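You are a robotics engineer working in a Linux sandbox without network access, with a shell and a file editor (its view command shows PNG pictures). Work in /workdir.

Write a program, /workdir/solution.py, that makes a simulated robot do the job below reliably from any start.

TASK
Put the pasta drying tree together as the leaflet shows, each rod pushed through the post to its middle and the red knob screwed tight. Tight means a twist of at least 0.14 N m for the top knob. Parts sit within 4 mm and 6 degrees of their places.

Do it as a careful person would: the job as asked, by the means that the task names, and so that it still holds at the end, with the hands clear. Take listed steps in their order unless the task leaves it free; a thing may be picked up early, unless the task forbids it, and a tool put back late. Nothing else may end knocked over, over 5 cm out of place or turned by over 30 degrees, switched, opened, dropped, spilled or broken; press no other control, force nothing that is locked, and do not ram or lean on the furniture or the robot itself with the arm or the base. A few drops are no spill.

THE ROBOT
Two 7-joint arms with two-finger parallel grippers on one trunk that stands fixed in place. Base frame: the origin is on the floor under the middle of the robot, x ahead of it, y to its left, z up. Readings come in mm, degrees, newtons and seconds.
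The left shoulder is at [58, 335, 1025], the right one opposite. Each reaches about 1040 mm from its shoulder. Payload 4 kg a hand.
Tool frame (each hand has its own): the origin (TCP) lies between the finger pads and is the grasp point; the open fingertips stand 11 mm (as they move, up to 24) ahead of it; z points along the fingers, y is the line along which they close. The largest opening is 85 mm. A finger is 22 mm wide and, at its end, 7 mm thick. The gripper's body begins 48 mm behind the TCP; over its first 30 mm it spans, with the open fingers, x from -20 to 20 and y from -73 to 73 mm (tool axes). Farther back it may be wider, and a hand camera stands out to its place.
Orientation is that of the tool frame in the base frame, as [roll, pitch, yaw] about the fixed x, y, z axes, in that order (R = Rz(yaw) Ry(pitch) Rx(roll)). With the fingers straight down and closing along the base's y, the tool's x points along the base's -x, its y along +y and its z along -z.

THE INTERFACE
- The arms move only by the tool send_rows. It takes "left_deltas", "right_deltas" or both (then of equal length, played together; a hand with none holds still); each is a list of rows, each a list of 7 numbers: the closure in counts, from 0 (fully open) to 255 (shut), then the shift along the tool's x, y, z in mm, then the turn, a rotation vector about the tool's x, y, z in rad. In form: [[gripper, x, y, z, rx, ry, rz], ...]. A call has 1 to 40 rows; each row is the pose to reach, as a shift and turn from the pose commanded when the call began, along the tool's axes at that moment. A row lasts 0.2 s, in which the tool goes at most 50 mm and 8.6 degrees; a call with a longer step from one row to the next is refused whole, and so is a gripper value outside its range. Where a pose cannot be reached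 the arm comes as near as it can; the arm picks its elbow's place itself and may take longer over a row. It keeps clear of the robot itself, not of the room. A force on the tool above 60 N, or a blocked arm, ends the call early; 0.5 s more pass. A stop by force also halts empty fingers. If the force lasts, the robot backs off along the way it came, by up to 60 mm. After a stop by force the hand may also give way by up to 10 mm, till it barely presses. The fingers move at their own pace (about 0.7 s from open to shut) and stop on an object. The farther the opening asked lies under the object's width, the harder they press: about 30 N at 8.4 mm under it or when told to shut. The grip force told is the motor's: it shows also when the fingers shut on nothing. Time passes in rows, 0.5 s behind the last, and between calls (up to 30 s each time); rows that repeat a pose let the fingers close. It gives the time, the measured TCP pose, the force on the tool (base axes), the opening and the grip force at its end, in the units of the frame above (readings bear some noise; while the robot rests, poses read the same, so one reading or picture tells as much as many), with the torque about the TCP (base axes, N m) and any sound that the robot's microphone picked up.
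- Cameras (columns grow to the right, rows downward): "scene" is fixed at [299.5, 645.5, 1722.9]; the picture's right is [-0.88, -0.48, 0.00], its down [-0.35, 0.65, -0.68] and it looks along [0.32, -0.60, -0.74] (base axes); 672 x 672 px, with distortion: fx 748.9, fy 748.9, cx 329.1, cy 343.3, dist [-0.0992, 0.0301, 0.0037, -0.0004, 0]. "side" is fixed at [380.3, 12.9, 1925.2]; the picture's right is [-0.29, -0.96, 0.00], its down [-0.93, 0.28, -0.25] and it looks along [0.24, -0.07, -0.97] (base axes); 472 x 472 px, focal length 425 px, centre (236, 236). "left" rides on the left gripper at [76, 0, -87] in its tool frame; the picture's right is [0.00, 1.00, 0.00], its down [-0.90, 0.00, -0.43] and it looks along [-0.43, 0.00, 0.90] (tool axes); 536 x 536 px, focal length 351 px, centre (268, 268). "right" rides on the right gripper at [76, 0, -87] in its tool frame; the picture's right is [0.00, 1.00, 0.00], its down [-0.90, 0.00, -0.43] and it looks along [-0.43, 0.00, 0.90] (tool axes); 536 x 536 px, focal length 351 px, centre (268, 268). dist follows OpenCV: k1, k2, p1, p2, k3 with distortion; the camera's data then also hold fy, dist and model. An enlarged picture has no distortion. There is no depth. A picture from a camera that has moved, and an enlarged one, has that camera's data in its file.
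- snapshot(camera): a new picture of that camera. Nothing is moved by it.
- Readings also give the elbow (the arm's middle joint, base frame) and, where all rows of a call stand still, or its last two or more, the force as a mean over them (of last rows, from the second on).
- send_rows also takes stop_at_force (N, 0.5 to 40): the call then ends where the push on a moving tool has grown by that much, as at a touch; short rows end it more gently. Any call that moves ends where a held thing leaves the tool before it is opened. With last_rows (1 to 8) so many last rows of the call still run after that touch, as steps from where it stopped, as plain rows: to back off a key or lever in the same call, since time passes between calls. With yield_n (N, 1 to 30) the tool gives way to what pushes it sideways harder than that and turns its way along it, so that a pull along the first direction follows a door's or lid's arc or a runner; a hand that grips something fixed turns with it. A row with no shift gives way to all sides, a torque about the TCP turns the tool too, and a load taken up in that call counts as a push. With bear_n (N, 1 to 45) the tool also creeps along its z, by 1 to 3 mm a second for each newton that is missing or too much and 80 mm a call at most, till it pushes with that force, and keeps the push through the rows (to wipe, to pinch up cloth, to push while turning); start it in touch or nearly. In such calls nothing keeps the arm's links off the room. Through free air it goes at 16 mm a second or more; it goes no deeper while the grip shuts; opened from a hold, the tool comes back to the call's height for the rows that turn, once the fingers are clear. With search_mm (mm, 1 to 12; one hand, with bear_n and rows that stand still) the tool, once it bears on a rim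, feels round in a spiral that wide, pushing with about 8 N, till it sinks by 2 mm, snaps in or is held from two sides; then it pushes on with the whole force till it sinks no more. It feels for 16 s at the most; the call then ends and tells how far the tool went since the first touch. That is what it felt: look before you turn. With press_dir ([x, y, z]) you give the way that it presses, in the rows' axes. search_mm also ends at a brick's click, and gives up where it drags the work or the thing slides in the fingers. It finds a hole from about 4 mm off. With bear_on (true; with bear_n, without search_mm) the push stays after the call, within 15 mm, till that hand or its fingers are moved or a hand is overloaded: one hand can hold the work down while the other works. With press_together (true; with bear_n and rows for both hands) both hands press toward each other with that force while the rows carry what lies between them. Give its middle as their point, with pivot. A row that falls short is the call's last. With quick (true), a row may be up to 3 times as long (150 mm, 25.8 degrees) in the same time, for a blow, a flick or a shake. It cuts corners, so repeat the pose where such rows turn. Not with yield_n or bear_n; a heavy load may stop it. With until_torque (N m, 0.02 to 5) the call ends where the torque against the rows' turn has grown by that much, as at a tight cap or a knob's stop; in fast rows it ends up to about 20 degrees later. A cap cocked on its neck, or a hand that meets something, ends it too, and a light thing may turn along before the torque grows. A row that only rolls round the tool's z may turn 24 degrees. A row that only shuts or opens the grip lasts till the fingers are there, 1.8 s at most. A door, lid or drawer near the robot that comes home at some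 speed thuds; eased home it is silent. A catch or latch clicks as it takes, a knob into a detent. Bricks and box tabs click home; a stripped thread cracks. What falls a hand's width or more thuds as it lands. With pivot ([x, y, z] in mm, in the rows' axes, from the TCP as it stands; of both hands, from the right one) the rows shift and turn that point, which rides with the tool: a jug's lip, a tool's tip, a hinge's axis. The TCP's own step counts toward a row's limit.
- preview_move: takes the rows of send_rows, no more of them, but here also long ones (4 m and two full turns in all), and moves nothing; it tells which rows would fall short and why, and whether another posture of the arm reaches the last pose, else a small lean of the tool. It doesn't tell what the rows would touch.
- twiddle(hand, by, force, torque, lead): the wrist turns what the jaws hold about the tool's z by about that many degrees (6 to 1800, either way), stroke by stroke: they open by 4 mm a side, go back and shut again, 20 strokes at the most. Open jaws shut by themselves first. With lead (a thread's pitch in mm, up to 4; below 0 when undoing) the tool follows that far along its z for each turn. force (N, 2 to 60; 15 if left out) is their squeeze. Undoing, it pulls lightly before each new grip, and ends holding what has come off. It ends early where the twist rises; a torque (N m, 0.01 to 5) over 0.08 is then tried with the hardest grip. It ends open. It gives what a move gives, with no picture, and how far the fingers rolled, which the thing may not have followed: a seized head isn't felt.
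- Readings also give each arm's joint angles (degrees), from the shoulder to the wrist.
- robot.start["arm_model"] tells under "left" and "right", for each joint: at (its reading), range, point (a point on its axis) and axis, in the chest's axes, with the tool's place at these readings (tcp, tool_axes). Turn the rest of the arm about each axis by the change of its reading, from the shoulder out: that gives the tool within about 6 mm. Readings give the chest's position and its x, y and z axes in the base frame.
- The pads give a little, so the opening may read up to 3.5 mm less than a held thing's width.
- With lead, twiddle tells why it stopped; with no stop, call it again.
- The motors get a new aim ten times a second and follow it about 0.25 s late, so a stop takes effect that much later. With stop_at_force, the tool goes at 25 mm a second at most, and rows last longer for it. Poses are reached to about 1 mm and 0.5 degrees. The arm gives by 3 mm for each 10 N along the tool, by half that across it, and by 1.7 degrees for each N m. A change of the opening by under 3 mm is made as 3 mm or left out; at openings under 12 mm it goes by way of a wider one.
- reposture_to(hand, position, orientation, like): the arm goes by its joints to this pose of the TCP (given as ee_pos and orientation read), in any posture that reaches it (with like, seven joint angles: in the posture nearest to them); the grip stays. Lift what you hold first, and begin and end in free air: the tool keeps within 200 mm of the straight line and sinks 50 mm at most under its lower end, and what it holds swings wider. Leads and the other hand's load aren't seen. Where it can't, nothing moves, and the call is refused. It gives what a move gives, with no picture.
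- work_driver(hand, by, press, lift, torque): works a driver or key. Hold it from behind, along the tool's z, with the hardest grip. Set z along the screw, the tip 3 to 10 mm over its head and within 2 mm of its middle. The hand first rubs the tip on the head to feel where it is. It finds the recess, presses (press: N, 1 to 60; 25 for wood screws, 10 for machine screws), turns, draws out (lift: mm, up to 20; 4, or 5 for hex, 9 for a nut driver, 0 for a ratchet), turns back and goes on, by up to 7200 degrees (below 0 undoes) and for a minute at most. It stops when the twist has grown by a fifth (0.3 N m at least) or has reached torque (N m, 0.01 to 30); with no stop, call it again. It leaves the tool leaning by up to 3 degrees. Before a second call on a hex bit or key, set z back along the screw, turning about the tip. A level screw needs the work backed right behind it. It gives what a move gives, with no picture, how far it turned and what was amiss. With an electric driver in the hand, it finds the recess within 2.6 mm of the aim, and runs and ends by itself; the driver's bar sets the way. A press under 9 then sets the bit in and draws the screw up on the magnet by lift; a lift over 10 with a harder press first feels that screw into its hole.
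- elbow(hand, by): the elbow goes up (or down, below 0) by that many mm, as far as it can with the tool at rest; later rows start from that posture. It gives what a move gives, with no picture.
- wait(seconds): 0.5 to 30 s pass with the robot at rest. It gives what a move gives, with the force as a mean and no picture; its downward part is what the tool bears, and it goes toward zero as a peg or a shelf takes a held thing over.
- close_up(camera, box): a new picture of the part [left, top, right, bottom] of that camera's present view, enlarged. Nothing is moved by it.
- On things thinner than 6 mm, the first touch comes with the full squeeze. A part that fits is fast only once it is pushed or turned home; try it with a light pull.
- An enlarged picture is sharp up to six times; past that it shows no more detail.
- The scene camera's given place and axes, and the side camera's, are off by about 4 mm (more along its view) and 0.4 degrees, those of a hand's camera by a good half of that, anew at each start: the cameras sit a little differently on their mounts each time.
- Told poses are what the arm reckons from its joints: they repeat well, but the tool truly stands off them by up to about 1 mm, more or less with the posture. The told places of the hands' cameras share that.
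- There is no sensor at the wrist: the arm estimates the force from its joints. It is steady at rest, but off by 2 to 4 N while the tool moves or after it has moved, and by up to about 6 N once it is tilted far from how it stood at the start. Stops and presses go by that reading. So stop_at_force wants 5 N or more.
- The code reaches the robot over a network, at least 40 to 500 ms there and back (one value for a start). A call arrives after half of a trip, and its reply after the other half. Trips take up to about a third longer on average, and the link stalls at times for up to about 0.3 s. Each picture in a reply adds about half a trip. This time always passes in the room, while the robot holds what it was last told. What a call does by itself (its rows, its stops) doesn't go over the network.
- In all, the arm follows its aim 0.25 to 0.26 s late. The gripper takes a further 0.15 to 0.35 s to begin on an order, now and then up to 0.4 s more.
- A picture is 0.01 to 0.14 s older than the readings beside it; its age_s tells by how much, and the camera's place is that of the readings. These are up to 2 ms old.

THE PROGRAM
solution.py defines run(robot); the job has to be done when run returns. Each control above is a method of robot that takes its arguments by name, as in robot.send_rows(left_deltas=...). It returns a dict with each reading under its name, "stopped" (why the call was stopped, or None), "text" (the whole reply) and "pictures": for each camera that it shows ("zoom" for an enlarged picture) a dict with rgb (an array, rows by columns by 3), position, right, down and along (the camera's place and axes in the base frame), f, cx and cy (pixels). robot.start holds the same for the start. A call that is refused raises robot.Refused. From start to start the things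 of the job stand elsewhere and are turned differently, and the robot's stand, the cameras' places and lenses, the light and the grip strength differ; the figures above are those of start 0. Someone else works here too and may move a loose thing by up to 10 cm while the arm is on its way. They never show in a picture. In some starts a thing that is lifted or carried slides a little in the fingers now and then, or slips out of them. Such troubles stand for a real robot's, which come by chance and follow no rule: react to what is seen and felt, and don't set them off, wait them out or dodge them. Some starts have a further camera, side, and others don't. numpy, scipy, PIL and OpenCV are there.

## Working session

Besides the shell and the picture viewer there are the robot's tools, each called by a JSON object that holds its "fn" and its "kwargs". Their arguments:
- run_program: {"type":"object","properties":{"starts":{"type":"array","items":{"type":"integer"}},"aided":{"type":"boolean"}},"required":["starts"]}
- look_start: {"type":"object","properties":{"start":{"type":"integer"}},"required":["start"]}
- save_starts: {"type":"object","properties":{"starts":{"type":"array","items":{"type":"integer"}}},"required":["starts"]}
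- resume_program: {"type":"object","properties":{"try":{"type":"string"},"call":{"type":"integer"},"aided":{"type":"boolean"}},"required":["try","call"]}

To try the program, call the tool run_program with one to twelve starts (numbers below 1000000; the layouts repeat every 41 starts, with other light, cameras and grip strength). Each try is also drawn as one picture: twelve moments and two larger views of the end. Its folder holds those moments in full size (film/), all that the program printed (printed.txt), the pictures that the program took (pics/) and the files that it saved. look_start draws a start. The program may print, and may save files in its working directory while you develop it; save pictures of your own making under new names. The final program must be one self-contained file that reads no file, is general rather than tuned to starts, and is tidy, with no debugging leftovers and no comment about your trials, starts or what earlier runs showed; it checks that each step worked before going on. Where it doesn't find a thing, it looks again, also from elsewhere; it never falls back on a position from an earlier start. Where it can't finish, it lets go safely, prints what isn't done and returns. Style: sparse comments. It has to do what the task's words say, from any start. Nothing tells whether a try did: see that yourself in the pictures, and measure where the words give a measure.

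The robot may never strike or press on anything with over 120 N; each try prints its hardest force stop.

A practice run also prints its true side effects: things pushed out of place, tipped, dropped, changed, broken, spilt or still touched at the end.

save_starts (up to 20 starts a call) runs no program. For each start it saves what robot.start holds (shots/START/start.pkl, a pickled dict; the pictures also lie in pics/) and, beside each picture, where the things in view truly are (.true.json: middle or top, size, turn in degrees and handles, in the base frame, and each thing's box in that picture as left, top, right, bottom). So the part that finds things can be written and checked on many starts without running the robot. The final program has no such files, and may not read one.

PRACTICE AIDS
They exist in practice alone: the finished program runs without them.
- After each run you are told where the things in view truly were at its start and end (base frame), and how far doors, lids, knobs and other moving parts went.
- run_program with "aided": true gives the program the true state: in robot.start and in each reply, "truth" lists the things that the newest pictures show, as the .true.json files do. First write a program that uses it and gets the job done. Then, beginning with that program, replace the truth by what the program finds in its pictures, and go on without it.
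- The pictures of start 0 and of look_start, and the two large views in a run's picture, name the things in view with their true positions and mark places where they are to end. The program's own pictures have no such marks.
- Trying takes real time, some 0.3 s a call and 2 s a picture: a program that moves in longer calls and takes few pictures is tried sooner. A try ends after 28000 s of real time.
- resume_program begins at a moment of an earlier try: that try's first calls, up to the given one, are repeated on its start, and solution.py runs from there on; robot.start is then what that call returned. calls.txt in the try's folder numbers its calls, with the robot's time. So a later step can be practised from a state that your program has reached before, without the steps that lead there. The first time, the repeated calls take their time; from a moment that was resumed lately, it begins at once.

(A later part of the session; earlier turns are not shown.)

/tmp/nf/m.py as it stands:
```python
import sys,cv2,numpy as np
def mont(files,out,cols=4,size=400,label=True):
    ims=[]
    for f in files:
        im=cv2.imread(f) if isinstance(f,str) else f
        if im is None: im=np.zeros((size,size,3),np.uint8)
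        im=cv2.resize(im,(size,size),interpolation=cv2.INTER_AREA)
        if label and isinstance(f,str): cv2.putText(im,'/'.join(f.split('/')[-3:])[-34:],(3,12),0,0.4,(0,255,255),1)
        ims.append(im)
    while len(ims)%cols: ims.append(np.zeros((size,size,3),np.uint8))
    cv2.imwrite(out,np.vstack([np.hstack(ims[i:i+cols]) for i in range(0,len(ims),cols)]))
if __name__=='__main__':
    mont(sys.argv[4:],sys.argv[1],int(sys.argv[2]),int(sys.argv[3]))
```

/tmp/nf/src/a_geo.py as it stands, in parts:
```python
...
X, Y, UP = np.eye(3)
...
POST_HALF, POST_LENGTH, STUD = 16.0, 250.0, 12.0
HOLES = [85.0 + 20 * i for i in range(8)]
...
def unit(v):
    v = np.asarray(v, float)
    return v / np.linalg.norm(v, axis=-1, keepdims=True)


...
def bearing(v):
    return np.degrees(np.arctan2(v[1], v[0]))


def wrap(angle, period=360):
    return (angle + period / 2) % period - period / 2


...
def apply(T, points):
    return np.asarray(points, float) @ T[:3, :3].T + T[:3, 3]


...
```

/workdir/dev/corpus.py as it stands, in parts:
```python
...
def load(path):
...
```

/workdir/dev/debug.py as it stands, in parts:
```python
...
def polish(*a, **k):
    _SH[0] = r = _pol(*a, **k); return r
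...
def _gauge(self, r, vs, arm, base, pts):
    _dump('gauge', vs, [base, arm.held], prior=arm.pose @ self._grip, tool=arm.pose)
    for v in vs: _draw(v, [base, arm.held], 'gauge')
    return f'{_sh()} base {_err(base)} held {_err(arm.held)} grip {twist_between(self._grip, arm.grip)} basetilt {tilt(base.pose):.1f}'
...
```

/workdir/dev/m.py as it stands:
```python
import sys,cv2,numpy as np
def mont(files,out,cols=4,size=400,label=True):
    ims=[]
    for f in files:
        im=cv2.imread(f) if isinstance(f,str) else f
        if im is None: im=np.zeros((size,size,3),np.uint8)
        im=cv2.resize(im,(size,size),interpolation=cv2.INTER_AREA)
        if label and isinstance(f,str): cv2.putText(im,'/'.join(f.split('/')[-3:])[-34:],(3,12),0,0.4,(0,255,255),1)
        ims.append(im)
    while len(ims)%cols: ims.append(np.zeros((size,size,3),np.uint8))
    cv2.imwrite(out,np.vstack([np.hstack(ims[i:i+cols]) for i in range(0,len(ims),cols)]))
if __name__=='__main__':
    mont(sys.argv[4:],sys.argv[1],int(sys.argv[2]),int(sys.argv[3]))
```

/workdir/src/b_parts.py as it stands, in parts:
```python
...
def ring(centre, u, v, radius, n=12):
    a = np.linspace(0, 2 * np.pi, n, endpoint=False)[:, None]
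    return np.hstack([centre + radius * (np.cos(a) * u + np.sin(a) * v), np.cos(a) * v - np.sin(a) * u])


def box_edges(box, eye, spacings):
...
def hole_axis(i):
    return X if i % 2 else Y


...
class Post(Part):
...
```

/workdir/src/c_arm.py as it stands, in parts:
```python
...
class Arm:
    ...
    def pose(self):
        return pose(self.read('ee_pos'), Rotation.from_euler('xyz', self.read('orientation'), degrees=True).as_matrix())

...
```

View /tmp/a.png

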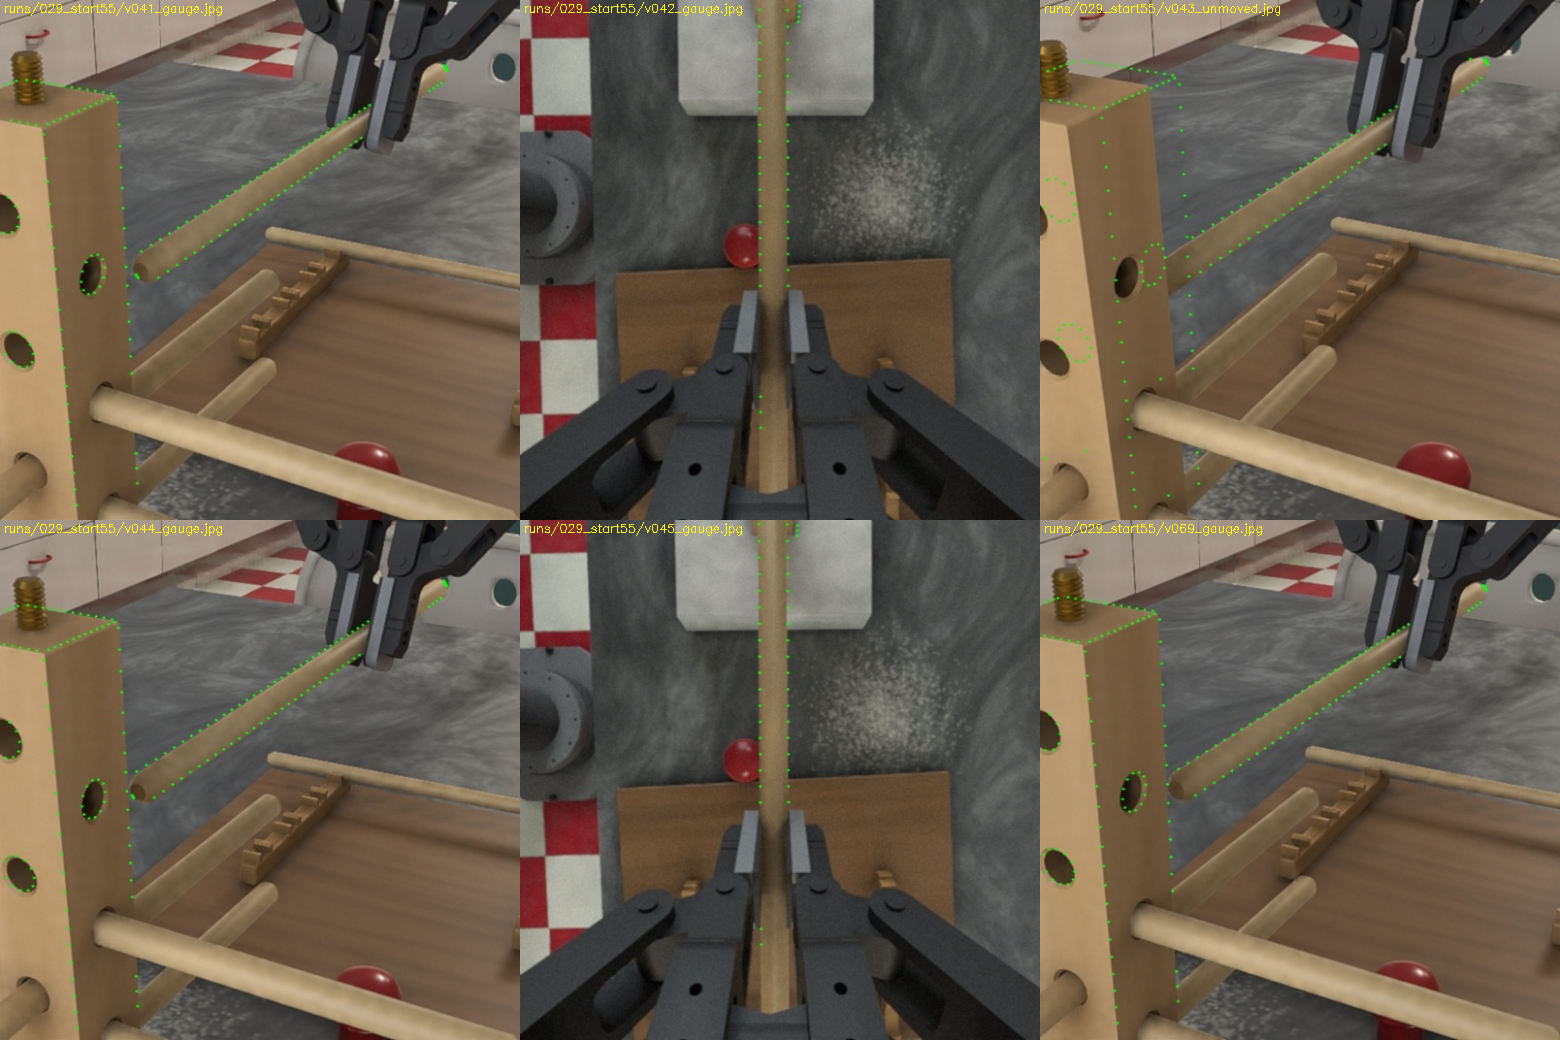

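```bash
cd /workdir && cat dev/t_gauge.py; cat dev/base.py; ls runs | tail -40 | tr '\n' ' '; ls runs/029_start55/*.pkl | head -30; df -h /workdir | tail -1; nproc
```

```text
from corpus import *
rng = np.random.default_rng(1)
N = {Foot: ('marble foot', -15), Post: ('drilled post', 131), Rod: ('drying rod', 0), Knob: ('top knob', 20)}
def err(d, part):
    name, c = N[type(part)]; ts = d['truth'].get(name)
    return min((apply(part.pose, c * UP) - t['centre'] for t in ts), key=np.linalg.norm) if ts else np.full(3, np.nan)
for f in sorted(glob.glob(f'/workdir/runs/{sys.argv[1]}/d*_gauge.pkl')):
    d = load(f); base, part = d['parts']; vs = d['views']; B = base.pose
    part.pose = d['prior']
    sh = fit_held(vs, base, part, d['tool']); ref = part.pose; out = []
    e = err(d, part); eb = err(d, base)
    pads = apply(inv(ref), along(d['tool'], 12)[:3, 3])[2]
    jaws = frame(apply(ref, pads * UP), ref[:3, 2], np.cross(d['tool'][:3, 1], ref[:3, 2]))
    for k in range(4):
        tw = rng.uniform(-1, 1, 6) * [6, 0, 8, 0, 8, 0]
        part.pose = nudged(jaws, tw) @ inv(jaws) @ ref; base.pose = nudged(B, rng.uniform(-1, 1, 6) * [5, 5, 0, 0, 0, 2])
        s = fit_held(vs, base, part, d['tool']); t = twist_between(ref, part.pose)
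        ok = np.linalg.norm(t[:2]) < 1.2 and abs(t[2]) < 2.5 and np.linalg.norm(t[3:5]) < (3 if isinstance(part, Knob) else .6)
        out.append('.' if ok else f'[{np.linalg.norm(t[:2]):.0f} {t[2]:.0f} {np.linalg.norm(t[3:5]):.0f}d s{s.min():.2f}]')
    print(d['path'][4:-10], part.name, sh, 'base', eb.round(1), 'held', e.round(1), ''.join(out))
import numpy as np, cv2, pickle
from scipy.spatial.transform import Rotation as Rot
from scipy.optimize import least_squares
np.set_printoptions(precision=2, suppress=True, linewidth=160)
UP=np.array([0,0,1.])
def unit(v):
    v=np.asarray(v,float); return v/np.linalg.norm(v)
def rot(axis,deg): return Rot.from_rotvec(unit(axis)*np.radians(deg)).as_matrix()
def heading(deg): return np.array([np.cos(np.radians(deg)),np.sin(np.radians(deg)),0])
def pose(p,R):
    T=np.eye(4); T[:3,:3]=R; T[:3,3]=p; return T
def frame(z,x):
    z=unit(z); x=unit(np.asarray(x,float)-np.dot(x,z)*z); return np.column_stack([x,np.cross(z,x),z])
def shifted(T,d):
    T=T.copy(); T[:3,3]+=d; return T
def interp(A,B,t):
    r=Rot.from_matrix(A[:3,:3].T@B[:3,:3]).as_rotvec()
    return pose(A[:3,3]+(B[:3,3]-A[:3,3])*t,A[:3,:3]@Rot.from_rotvec(r*t).as_matrix())
def dist(A,B):
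    return np.linalg.norm(A[:3,3]-B[:3,3]),np.degrees(Rot.from_matrix(A[:3,:3].T@B[:3,:3]).magnitude())
class Bot:
    def __init__(s,robot,grip=(0,0)):
        s.r=robot; s.last=dict(robot.start); s.grip={'left':grip[0],'right':grip[1]}; s.cmd={h:s.T(h) for h in('left','right')}
    def upd(s,r):
        s.last.update(r); return r
    def T(s,h): return pose(s.last[h+'_ee_pos'],Rot.from_euler('xyz',s.last[h+'_orientation'],degrees=True).as_matrix())
    def rows(s,h,Ts,g=None):
        A=np.linalg.inv(s.cmd[h]); out=[]
        for T in Ts:
            D=A@T; out.append([s.grip[h] if g is None else g,*map(float,D[:3,3]),*map(float,Rot.from_matrix(D[:3,:3]).as_rotvec())])
        return out
    def move(s,h,*Ts,step=40,turn=7,**kw):
        A=s.cmd[h]; P=[]
        for B in Ts:
            d,a=dist(A,B); n=max(1,int(np.ceil(max(d/step,a/turn))))
            P+=[interp(A,B,(i+1)/n) for i in range(n)]; A=B
        for i in range(0,len(P),40):
            r=s.upd(s.r.send_rows(**{h+'_deltas':s.rows(h,P[i:i+40])},**kw))
            s.cmd[h]=s.T(h) if r['stopped'] else P[i:i+40][-1]
            if r['stopped']: break
        s.say(h,'move',Ts[-1]); return r
    def say(s,h,tag='',T=None):
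        L=s.last
        print(f"{tag} {h[0]} t={L['time']} p={L[h+'_ee_pos']} err={np.r_[s.T(h)[:3,3]-T[:3,3],np.degrees(Rot.from_matrix(s.T(h)[:3,:3]@T[:3,:3].T).as_rotvec())].round(1).tolist() if T is not None else ''} F={L[h+'_wrist_force']} M={L[h+'_ft_torque']} gap={L[h+'_finger_gap']} gf={L[h+'_finger_force']} q={np.round(L[h+'_joint angles']).astype(int).tolist()} {L['stopped'] or ''}".replace(', ',','))
        extra=[l for l in L['text'].split('\n') if not l.startswith(('time','left_','right_','chest','left joints','right joints'))]
        if extra: print('    ',extra)
    def jaw(s,h,g,n=1):
        s.grip[h]=g; r=s.upd(s.r.send_rows(**{h+'_deltas':[[g,0,0,0,0,0,0]]*n})); s.say(h,'jaw'); return r
    def repost(s,h,T,like=None):
        kw={} if like is None else {'like':[float(v) for v in like]}
        r=s.upd(s.r.reposture_to(hand=h,position=T[:3,3].tolist(),orientation=Rot.from_matrix(T[:3,:3]).as_euler('xyz',degrees=True).tolist(),**kw)); s.cmd[h]=T; s.say(h,'repost',T); return r
    def wait(s,h,t): s.upd(s.r.wait(seconds=t)); s.say(h,'wait',s.cmd[h])
    def snap(s,c): return s.r.snapshot(camera=c)['pictures'][c]
    def zoom(s,c,box): return s.r.close_up(camera=c,box=[float(v) for v in box])['pictures']['zoom']
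    def zoom_at(s,c,P,half):
        if c in('left','right'):
            T=s.T(c); p=(np.linalg.inv(T)@np.r_[P,1])[:3]-[76,0,-87]; z=p@[-.4305,0,.9026]
            u,v=268+351.3*p[1]/z,268+351.3*(p@[-.9026,0,-.4305])/z; r=351.3*half/z
        else:
            pic=s.r.start['pictures'][c]; u,v=project(pic,P); r=pic['f']*half/((P-pic['position'])@pic['along'])
        n=536 if c in('left','right') else pic['rgb'].shape[0]; r=min(r,n/2); u,v=np.clip([u,v],r,n-r)
        return s.zoom(c,[u-r,v-r,u+r,v+r])
def project(c,P):
    d=np.asarray(P,float)-c['position']; z=d@c['along']; x=d@c['right']/z; y=d@c['down']/z
    if 'dist' in c:
        k1,k2,p1,p2,k3=c['dist']; r2=x*x+y*y; g=1+k1*r2+k2*r2*r2+k3*r2**3
        x,y=x*g+2*p1*x*y+p2*(r2+2*x*x),y*g+p1*(r2+2*y*y)+2*p2*x*y
    return np.stack([c['cx']+c['f']*x,c['cy']+c.get('fy',c['f'])*y],-1)
def look_pose(target,d,along,down):
    along=unit(along); down=unit(np.asarray(down,float)-np.dot(down,along)*along); right=np.cross(down,along)
    C=np.column_stack([right,down,along]); Ct=np.array([[0,1,0],[-.9026,0,-.4305],[-.4305,0,.9026]]).T
    R=C@Ct.T
    return pose(np.asarray(target,float)-along*d-R@[76,0,-87],R)
def thing(robot,name): return [t for t in robot.start['truth'] if t['name']==name]
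def load(path):
    import json
    c=json.load(open(path[:-4]+'.json')); c={k:(np.array(v) if isinstance(v,list) else v) for k,v in c.items()}
    c['rgb']=cv2.imread(path)[...,::-1].copy(); return c
def rectify(c,O,U,V,ur,vr,res):
    u=np.arange(ur[0],ur[1],res); v=np.arange(vr[0],vr[1],res)
    P=np.asarray(O,float)+u[None,:,None]*np.asarray(U,float)+v[:,None,None]*np.asarray(V,float)
    uv=project(c,P).astype(np.float32)-0.5
    return cv2.remap(c['rgb'],uv[...,0],uv[...,1],cv2.INTER_LINEAR)
def grid(im,ur,vr,res,step):
    im=im[...,::-1].copy(); ov=im.copy()
    for u in np.arange(np.ceil(ur[0]/step)*step,ur[1],step):
        x=int(round((u-ur[0])/res)); cv2.line(ov,(x,0),(x,im.shape[0]),(255,255,0) if u else (0,0,255)); cv2.putText(im,str(int(u)),(x+1,10),0,.35,(0,255,0)); cv2.putText(ov,str(int(u)),(x+1,10),0,.35,(0,255,0))
    for v in np.arange(np.ceil(vr[0]/step)*step,vr[1],step):
        y=int(round((v-vr[0])/res)); cv2.line(ov,(0,y),(im.shape[1],y),(255,255,0) if v else (0,0,255)); cv2.putText(im,str(int(v)),(1,y-1),0,.35,(0,255,0)); cv2.putText(ov,str(int(v)),(1,y-1),0,.35,(0,255,0))
    return cv2.addWeighted(im,.65,ov,.35,0)
LIM=np.array([[-175,175],[-126,126],[-175,175],[2,145],[-175,175],[-117,117],[-175,175.]])
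SIGN={'left':np.array([-1,1,1,1,1,1,1.]),'right':np.array([1,1,-1,1,-1,1,-1.])}
SH={'left':np.array([60,332,1024.7]),'right':np.array([60,-332,1024.7])}
L1,L2,L3=420.8,314.4,309.5
def ik(h,T,n=72):
    R=T[:3,:3]@np.diag([-1,-1,1.]); W=T[:3,3]-L3*T[:3,2]; d=W-SH[h]; D=np.linalg.norm(d)
    c=(D*D-L1*L1-L2*L2)/(2*L1*L2)
    if abs(c)>=1: return np.zeros((0,7)),np.zeros((0,3))
    q4=np.arccos(c); a=d/D; e1=unit(UP-a[2]*a); e2=np.cross(a,e1)
    psi=np.linspace(-np.pi,np.pi,n,endpoint=False); k=(L1*L1+D*D-L2*L2)/(2*D); r=np.sqrt(L1*L1-k*k)
    E=k*a+r*(np.cos(psi)[:,None]*e1+np.sin(psi)[:,None]*e2)
    u=E/L1; f=(d-E)/L2; y=np.cross(u,f); y/=np.linalg.norm(y,axis=1)[:,None]
    R3=np.stack([np.cross(y,u),y,u],-1); R4=np.stack([np.cross(y,f),y,f],-1)
    def zyz(M): return np.stack([np.arctan2(M[:,1,2],M[:,0,2]),np.arccos(np.clip(M[:,2,2],-1,1)),np.arctan2(M[:,2,1],-M[:,2,0])],-1)
    A=zyz(R3); B=zyz(R4.transpose(0,2,1)@R); out=[]
    flip=lambda X:X*[1,-1,1]+[np.pi,0,np.pi]
    for Bb in (B,flip(B)):
        out.append(np.column_stack([A,np.full(n,q4),Bb]))
    Q=(np.degrees(np.vstack(out))*SIGN[h]+180)%360-180
    return Q,np.vstack([E,E])+SH[h]
def margin(Q): return np.minimum(Q-LIM[:,0],LIM[:,1]-Q).min(-1)
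def best_q(h,T,near=None):
    Q,E=ik(h,T)
    if not len(Q): return None
    sc=np.minimum(margin(Q),35)+0.03*(E[:,2]-1000)-0.05*np.abs(Q[:,[4,6]]).sum(1)
    if near is not None: sc-=0.05*np.abs(Q-near).sum(1)
    return Q[np.argmax(sc)]
def goto(b,h,T):
    q=best_q(h,T); print('like',q); return b.repost(h,T,q)
def stance(p,hd,pitch,roll=0):
    hv=heading(hd); R=frame(hv*np.cos(np.radians(pitch))-UP*np.sin(np.radians(pitch)),hv*np.sin(np.radians(pitch))+UP*np.cos(np.radians(pitch)))
    return pose(p,rot(hv,roll)@R)
def counts(gap): return int(np.clip(round((85-gap)/85*255),0,255))
def fk(h,q):
    a=np.radians(np.asarray(q,float)*SIGN[h]); Z=lambda t:rot(UP,np.degrees(t)); Y=lambda t:rot([0,1,0],np.degrees(t))
    R=Z(a[0])@Y(a[1])@Z(a[2]); E=SH[h]+L1*R[:,2]; R=R@Y(a[3]); W=E+L2*R[:,2]; R=R@Z(a[4])@Y(a[5])@Z(a[6])
    return pose(W+L3*R[:,2],R@np.diag([-1,-1,1.]))
def goto(b,h,T,q=None):
    q0=np.array(b.last[h+'_joint angles'])
    if q is None: q=best_q(h,T,q0)
    print('like',q, 'lowest',min(fk(h,q0+(q-q0)*t)[2,3] for t in np.linspace(0,1,20)))
    n=int(np.ceil(np.abs(q-q0).max()/70))
    for i in range(1,n):
        qi=q0+(q-q0)*i/n; b.repost(h,fk(h,qi),qi)
    return b.repost(h,T,q)
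021_start222 021_start3 021_start4 021_start52 021_start7 021_start88 022_start0 022_start15 022_start16 022_start19 022_start3 022_start4 022_start52 022_start7 023_start3 024_start1 024_start15 024_start3 024_start7 025_start3 026_start0 026_start1 026_start11 026_start15 027_start43 027_start45 027_start46 027_start47 027_start48 027_start49 027_start50 027_start51 028_start43 028_start46 028_start47 028_start48 029_start44 029_start53 029_start54 029_start55 runs/029_start55/d008_gauge.pkl
runs/029_start55/d010_gauge.pkl
runs/029_start55/d013_gauge.pkl
runs/029_start55/d016_rods.pkl
runs/029_start55/d018_gauge.pkl
runs/029_start55/d020_gauge.pkl
runs/029_start55/d023_rods.pkl
runs/029_start55/d025_gauge.pkl
runs/029_start55/d028_rods.pkl
runs/029_start55/d030_gauge.pkl
runs/029_start55/d033_rods.pkl
runs/029_start55/d035_gauge.pkl
runs/029_start55/d038_rods.pkl
runs/029_start55/d040_gauge.pkl
runs/029_start55/d043_gauge.pkl
runs/029_start55/d046_gauge.pkl
runs/029_start55/d049_gauge.pkl
runs/029_start55/d052_gauge.pkl
runs/029_start55/d055_gauge.pkl
runs/029_start55/d058_gauge.pkl
runs/029_start55/d061_rods.pkl
runs/029_start55/d068_gauge.pkl
runs/029_start55/d071_rods.pkl
runs/029_start55/d073_gauge.pkl
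runs/029_start55/d076_rods.pkl
runs/029_start55/d078_gauge.pkl
runs/029_start55/d081_rods.pkl
runs/029_start55/d083_gauge.pkl
runs/029_start55/d085_gauge.pkl
runs/029_start55/d099_rods.pkl
/dev/vda        252G  3.7G   78G   5% /
2
```

```bash
cd /workdir && python3 - <<'P'
import pickle,cv2,numpy as np
d=pickle.load(open('runs/029_start55/d040_gauge.pkl','rb'))
im=cv2.imdecode(d['views'][0]['png'],1)[...,::-1]
print(im.shape, d['truth']['drilled post'])
h=im.shape[0]
cv2.imwrite('/tmp/a.png',cv2.resize(im[int(h*.08):int(h*.6),0:int(h*.35)],None,fx=4,fy=4,interpolation=cv2.INTER_CUBIC))
P
```

```text
(536, 536, 3) [{'name': 'drilled post', 'centre': [667.0, 67.0, 877.0], 'size': [32.0, 32.0, 262.0], 'yaw': 179.0, 'tilt': 0, 'foot_top_z': [746.0, 1008.0]}]
```

View /tmp/a.png

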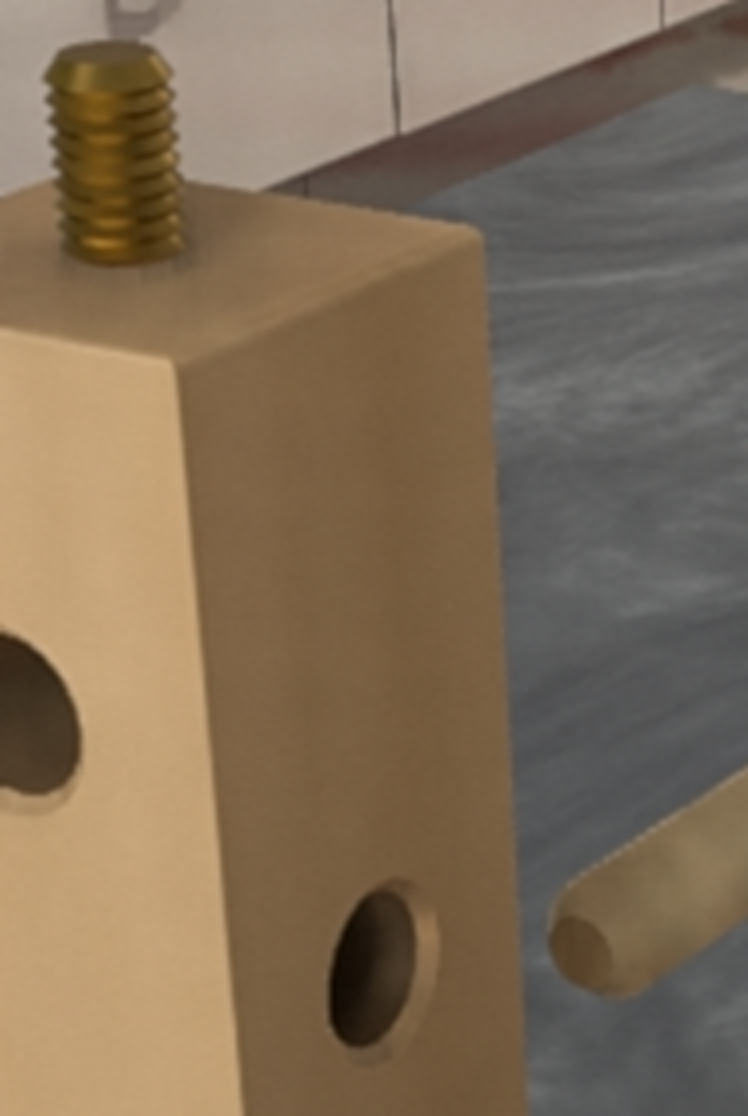

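```bash
cd /workdir/dev && cat corpus.py && cat > t_depth.py <<'P'
from corpus import *
import corpus
files = sorted(glob.glob('/workdir/runs/02[6-9]*/d*_gauge.pkl'))
ds = []
for f in files:
    d = load(f)
    if isinstance(d['parts'][1], Rod) and d['truth'].get('drilled post') and d['truth']['drilled post'][0]['tilt'] == 0: ds.append((f, d['parts'][0].pose))
print(len(ds))
def variant(inset, depth, radius):
    def outline(self, eye):
        box = ((-POST_HALF + inset, -POST_HALF + inset, 0), (POST_HALF - inset, POST_HALF - inset, POST_LENGTH - inset))
        edges = [box_edges(box, eye, (3, 3, 6))]
        for i, height in enumerate(HOLES):
            out = hole_axis(i) * np.sign(eye @ hole_axis(i))
            centre = (POST_HALF - depth) * out + height * UP
            if unit(eye - centre) @ out > .4 and radius:
                edges.append(ring(centre, UP, np.cross(out, UP), radius))
        return np.vstack(edges)
    return outline
V = [(0, 0, 5.5), (0, 0, 0), (.2, 0, 5.5), (.2, .5, 5.5), (.2, 1, 5.5), (.3, 1, 5.3), (.4, .7, 5.5)]
res = {v: [] for v in V}
for f, P in ds:
    d = load(f); base = d['parts'][0]; t = d['truth']['drilled post'][0]; view = d['views'][0]
    for v in V:
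        Post.outline = variant(*v)
        base.pose = pose(np.r_[t['centre'][:2], 746], P[:3, :3])
        s = polish([view], (base, base.pose, base.play), slack=1)
        e = apply(base.pose, 131 * UP) - t['centre']; ray = unit((base.middle - view.eye) * [1, 1, 0])
        res[v].append([e @ ray, e @ np.cross(UP, ray), e[2], s[0, 0], abs(wrap(bearing(ray) - bearing(P[:3, 0]), 90))])
np.set_printoptions(precision=2, suppress=True)
for v in V:
    r = np.array(res[v]); diag = r[:, 4] > 20
    print(v, 'mean', r[:, :4].mean(0), 'sd', r[:, :4].std(0), 'diag', diag.sum(), r[diag, :4].mean(0), r[diag, :3].std(0))
P
python3 t_depth.py
```

```text
from off import *
import pickle
class Thing: pass
def load(path):
    d = pickle.load(open(path, 'rb'))
    parts = [globals()[k](T) for k, _, T in d['parts']]
    ids = {i: p for (_, i, _), p in zip(d['parts'], parts)}
    vs = []
    for l in d['views']:
        v = View.__new__(View); v.rgb = cv2.imdecode(l['png'], 1).astype(np.float32); v.size = len(v.rgb); v.lens = l['lens']
        v.arm = FA(l['name']); v.tool = l['tool']; v.seat = inv(l['tool']) @ l['camera']; v.slopes = {}
        v.screens = [(ids.get(i, n), b) for n, i, b in l['screens']]; vs.append(v)
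    d['views'], d['parts'], d['path'] = vs, parts, path[14:]
    return d
def rod_cases(pattern='024_*'):
    out = []
    for f in sorted(glob.glob(f'/workdir/runs/{pattern}/d*_*.pkl')):
        d = load(f); v = d['views'][0]
        for k, rod in enumerate(d['parts']):
            if not isinstance(rod, Rod): continue
            guess = Rod(d['prior'] if 'prior' in d else rod.pose)
            ts = [np.array(t['centre']) for t in d['truth'].get('drying rod', [])]
            ts = [t for t in ts if np.linalg.norm(np.cross(t - guess.middle, guess.axis)) < 8]
            if not ts: continue
            rod.pose = along(guess.pose, (ts[0] - guess.middle) @ guess.axis)
            sweep([v], rod, rod.pose, (0, 4, .5), (4, 2, .25))
            out.append((d['path'], v, rod, 'prior' in d))
    return out
def strip_of(v, rod, L=200, A=10):
    run = np.arange(-L, L + 1); line = rod.middle + run[:, None] * rod.axis
    across = np.arange(-A, A + 1)[:, None, None] * unit(np.cross(v.eye - rod.middle, rod.axis))
    return cv2.remap(v.rgb, v.project(line + across).astype(np.float32), None, cv2.INTER_LINEAR), v.sees(rod, line)
if __name__ == '__main__':
    cs = rod_cases(); print(len(cs)); rows = []
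    for path, v, rod, held in cs[::3][:32]:
        s, seen = strip_of(v, rod); s = s.astype(np.uint8)[..., ::-1].copy(); s[0, ~seen] = (255, 0, 0); s[:2, [60, 340]] = (0, 255, 0)
        s = cv2.resize(s, None, fx=2, fy=2); cv2.putText(s, path[4:-4], (0, 10), 0, .35, (0, 255, 255)); rows.append(np.pad(s, ((0, 3), (0, 6), (0, 0))))
    rows += [0 * rows[0]] * (len(rows) % 2)
    cv2.imwrite('/tmp/a.png', np.hstack([np.vstack(rows[:len(rows) // 2]), np.vstack(rows[len(rows) // 2:])]))
159
(0, 0, 5.5) mean [ 0.8   0.13 -0.01  0.88] sd [0.95 0.73 0.12 0.07] diag 35 [ 1.25  0.07 -0.    0.89] [0.64 0.5  0.1 ]
(0, 0, 0) mean [ 0.35  0.12 -0.01  0.9 ] sd [0.81 0.73 0.1  0.08] diag 35 [0.48 0.09 0.   0.95] [0.53 0.53 0.06]
(0.2, 0, 5.5) mean [0.05 0.13 0.06 0.88] sd [0.94 0.74 0.1  0.06] diag 35 [0.42 0.08 0.06 0.88] [0.7  0.51 0.09]
(0.2, 0.5, 5.5) mean [-0.31  0.13  0.07  0.89] sd [0.89 0.74 0.1  0.06] diag 35 [-0.2   0.07  0.08  0.94] [0.63 0.51 0.07]
(0.2, 1, 5.5) mean [-0.63  0.13  0.08  0.9 ] sd [0.89 0.74 0.09 0.07] diag 35 [-0.65  0.07  0.09  0.94] [0.53 0.53 0.06]
(0.3, 1, 5.3) mean [-0.97  0.12  0.11  0.89] sd [0.86 0.74 0.09 0.07] diag 35 [-1.06  0.06  0.12  0.94] [0.57 0.53 0.06]
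(0.4, 0.7, 5.5) mean [-0.97  0.12  0.13  0.87] sd [0.88 0.74 0.09 0.07] diag 35 [-0.98  0.08  0.14  0.92] [0.62 0.53 0.06]
```

```bash
cd /workdir && for s in 55 54 44; do echo == $s; grep -E '^(measure_rods|shift_rod|check_rods|screw_knob|place_knob)' runs/029_start$s/log.txt | cut -c1-260; awk '/^screw_knob/{f=1} f' runs/029_start$s/log.txt | grep ^watch | cut -c1-120; done; ls runs/029_start55/*rods.jpg runs/029_start54/*rods.jpg | tr '\n' ' '
```

```text
== 55
measure_rods call 112 t=234.3 cpu 0.1 [[89]] [0.5] [array([0.5, 0.7, 0.7])]
measure_rods call 139 t=280.7 cpu 0.1 [[99]] [ 0.5 -0.2] [array([ 0.9, -0.6,  0.1])]
measure_rods call 164 t=328.5 cpu 0.1 [[78]] [ 0.5 -0.2 -0.2] [array([-0.3, -1. ,  0.4])]
measure_rods call 189 t=371.1 cpu 0.1 [[99]] [ 0.5 -0.2 -0.2 -0.3] [array([ 0.3, -0.5,  0.9])]
measure_rods call 214 t=418.3 cpu 0.1 [[84]] [ 0.5 -0.2 -0.2 -0.3 -0.2] [array([-0.3, -0.4,  0.7])]
measure_rods call 327 t=631.3 cpu 0.1 [[96]] [ 0.5 -0.2 -0.2 -0.3 -0.2 -1.1] [array([1.6, 0.3, 0.4])]
measure_rods call 352 t=676.2 cpu 0.1 [[93]] [ 0.5 -0.2 -0.2 -0.3 -0.2 -1.1 -0. ] [array([-0.2, -0.6,  0.9])]
measure_rods call 377 t=721.7 cpu 0.1 [[100]] [ 0.5 -0.2 -0.2 -0.3 -0.2 -1.1 -0.  -0. ] [array([ 0.2, -0.2,  1.3])]
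place_knob call 403 t=763.2 cpu 1.7 
screw_knob call 575 t=1063.6 cpu 3.9 
measure_rods call 578 t=1065.5 cpu 0.2 [[85]] [-0.9 -0.2 -0.  -0.3  0.5 -1.1 -0.4 -0. ] [array([ 1.2,  0.9, -0.7]), array([0.2, 1. , 0.3]), array([0.7, 0. , 0.7]), array([-0.5,  1. ,  0.9])]
measure_rods call 583 t=1075.8 cpu 0.1 [[95]] [-0.9 -2.3 -0.  -3.4  0.5 -5.8 -0.4 -2.6] [array([-0.4, -2.1,  1.7]), array([-0.5, -2.2,  1.7]), array([-0.7, -1.6,  1.7]), array([-0.6, -2.5,  1.6])]
shift_rod call 592 t=1089.0 cpu 0.5 1
shift_rod call 601 t=1100.9 cpu 0.5 3
shift_rod call 610 t=1112.8 cpu 0.5 5
shift_rod call 621 t=1134.4 cpu 0.7 7
measure_rods call 625 t=1138.8 cpu 0.2 [[82]] [-1.3 -0.6 -0.2  0.1  0.1  0.3  0.1 -0.3] [array([ 1.5,  1.4, -0.8]), array([0.3, 1.5, 0.2]), array([2. , 0.5, 0.4]), array([-0.9,  1.6,  0.8])]
measure_rods call 628 t=1140.4 cpu 0.2 [[96]] [-1.3  0.5 -0.2  1.1  0.1  1.3  0.1  0.9] [array([-0.1, -1.3,  1. ]), array([-0. , -0.8,  1.6]), array([-0. , -0.7,  1.3]), array([-0.3, -1. ,  1. ])]
check_rods call 628 t=1140.4 cpu 3.2 
watch call 577 t=1065.5 cpu 0.1 right wanted 88 got 89/20 q [ -15   68    4   65  102 -100  -44]
watch call 582 t=1075.8 cpu 0.1 left wanted -2 got -2/45 q [ 62   7  -3 128 -96 -51  54]
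watch call 624 t=1138.8 cpu 0.1 right wanted 88 got 88/20 q [-42  88 -71  65 -12  67 106]
watch call 627 t=1140.4 cpu 0.1 left wanted -2 got -2/45 q [ 62   7  -3 128 -96 -51  54]
== 54
measure_rods call 113 t=254.5 cpu 0.1 [[83]] [-0.3] [array([ 1.6, -0.1,  0. ])]
measure_rods call 140 t=307.3 cpu 0.1 [[96]] [-0.3 -1. ] [array([ 1.6, -0.1,  0.5])]
measure_rods call 166 t=356.9 cpu 0.1 [[73]] [-0.3 -1.   0.3] [array([ 1.2, -0.4, -0.1])]
measure_rods call 197 t=420.6 cpu 0.1 [[97]] [-0.3 -1.   0.3 -0.1] [array([ 0.5,  0.1, -0.1])]
measure_rods call 223 t=472.9 cpu 0.1 [[81]] [-0.3 -1.   0.3 -0.1 -0.1] [array([1.3, 0.3, 0.2])]
measure_rods call 250 t=529.3 cpu 0.1 [[89]] [-0.3 -1.   0.3 -0.1 -0.1  2.5] [array([1. , 2.9, 0.5])]
measure_rods call 274 t=577.6 cpu 0.1 [[81]] [-0.3 -1.   0.3 -0.1 -0.1  2.5  0.2] [array([0.5, 0.2, 0.4])]
measure_rods call 302 t=635.1 cpu 0.1 [[91]] [-0.3 -1.   0.3 -0.1 -0.1  2.5  0.2  3.7] [array([0.5, 0.9, 0.8])]
shift_rod call 311 t=649.6 cpu 0.4 7
measure_rods call 315 t=658.5 cpu 0.1 [[90]] [-0.3 -1.   0.3 -0.1 -0.1  2.5  0.2  0.3] [array([ 1.4, -0.4,  1. ])]
place_knob call 341 t=712.9 cpu 3.3 
screw_knob call 530 t=1111.5 cpu 4.5 
measure_rods call 535 t=1118.5 cpu 0.2 [[81]] [ 0.3 -1.   0.7 -0.1  1.1  2.5  1.4  0.3] [array([0.5, 0.4, 0.9]), array([1.2, 0.3, 0.7]), array([-0.2,  0.1,  0.6]), array([0.5, 1. , 0.4])]
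measure_rods call 539 t=1129.0 cpu 0.1 [[91]] [ 0.3 -1.5  0.7 -0.4  1.1 -0.1  1.4  1.4] [array([ 2.3, -2.2,  0.5]), array([ 2.2, -2.2,  0.6]), array([ 2.3, -2.1,  0.6]), array([2.1, 1.3, 1. ])]
check_rods call 539 t=1129.0 cpu 0.6 
watch call 534 t=1118.5 cpu 0.1 left wanted -76 got -76/20 q [-60  87 -72  76 -10  62 106]
watch call 538 t=1129.0 cpu 0.1 right wanted 14 got 14/32 q [ 69  26  -1 136 -62 -64  16]
== 44
measure_rods call 112 t=216.2 cpu 0.1 [[98]] [0.4] [array([-0.5, -0.6, -0.7])]
measure_rods call 141 t=270.1 cpu 0.1 [[90]] [ 0.4 -0.3] [array([1.6, 1.6, 0.5])]
measure_rods call 167 t=316.4 cpu 0.1 [[93]] [ 0.4 -0.3  1.1] [array([-0.3, -0.1, -0.4])]
measure_rods call 195 t=364.7 cpu 0.1 [[90]] [ 0.4 -0.3  1.1 -2.1] [array([1.1, 0.8, 0.6])]
measure_rods call 221 t=411.2 cpu 0.1 [[96]] [ 0.4 -0.3  1.1 -2.1  0.4] [array([ 0.3, -0.8, -0.5])]
measure_rods call 247 t=457.5 cpu 0.1 [[97]] [ 0.4 -0.3  1.1 -2.1  0.4  0.5] [array([0. , 0.1, 0.5])]
measure_rods call 272 t=502.0 cpu 0.1 [[96]] [ 0.4 -0.3  1.1 -2.1  0.4  0.5 -0.6] [array([-0.1,  0.5, -0. ])]
measure_rods call 298 t=546.2 cpu 0.1 [[86]] [ 0.4 -0.3  1.1 -2.1  0.4  0.5 -0.6  0.9] [array([0.2, 0.4, 0.4])]
place_knob call 325 t=584.8 cpu 1.6 
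screw_knob call 501 t=921.6 cpu 4.0 
measure_rods call 505 t=926.8 cpu 0.2 [[84]] [-0.4 -0.3  0.3 -2.1 -0.2  0.5 -0.6  0.9] [array([ 0.9,  1.3, -0.3]), array([ 0.1,  1.2, -0.4]), array([-0.4,  1.3, -0.4]), array([-0.1,  1.3, -0.4])]
measure_rods call 509 t=936.4 cpu 0.1 [[90]] [-0.4 -0.   0.3 -0.5 -0.2  0.7 -0.6  2.1] [array([0.4, 0.6, 0.4]), array([0.5, 0.1, 0.4]), array([0.4, 0.4, 0.4]), array([ 0.3, -0.3,  0.5])]
check_rods call 509 t=936.4 cpu 0.6 
watch call 504 t=926.8 cpu 0.1 left wanted -82 got -82/20 q [-49  87 -65  56 -16  78 108]
watch call 508 t=936.4 cpu 0.1 right wanted 8 got 9/32 q [ 32  46 -58 126 -65 -99  36]
runs/029_start54/v017_rods.jpg runs/029_start54/v022_rods.jpg runs/029_start54/v027_rods.jpg runs/029_start54/v032_rods.jpg runs/029_start54/v037_rods.jpg runs/029_start54/v042_rods.jpg runs/029_start54/v047_rods.jpg runs/029_start54/v052_rods.jpg runs/029_start54/v053_rods.jpg runs/029_start54/v084_rods.jpg runs/029_start54/v085_rods.jpg runs/029_start55/v017_rods.jpg runs/029_start55/v024_rods.jpg runs/029_start55/v029_rods.jpg runs/029_start55/v034_rods.jpg runs/029_start55/v039_rods.jpg runs/029_start55/v062_rods.jpg runs/029_start55/v072_rods.jpg runs/029_start55/v077_rods.jpg runs/029_start55/v082_rods.jpg runs/029_start55/v100_rods.jpg runs/029_start55/v101_rods.jpg runs/029_start55/v102_rods.jpg runs/029_start55/v103_rods.jpg 
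```

```bash
cd /workdir && python3 dev/m.py /tmp/a.png 2 760 runs/029_start55/v101_rods.jpg runs/029_start55/v103_rods.jpg runs/029_start54/v085_rods.jpg runs/029_start54/v042_rods.jpg
```

```text
(no output)
```

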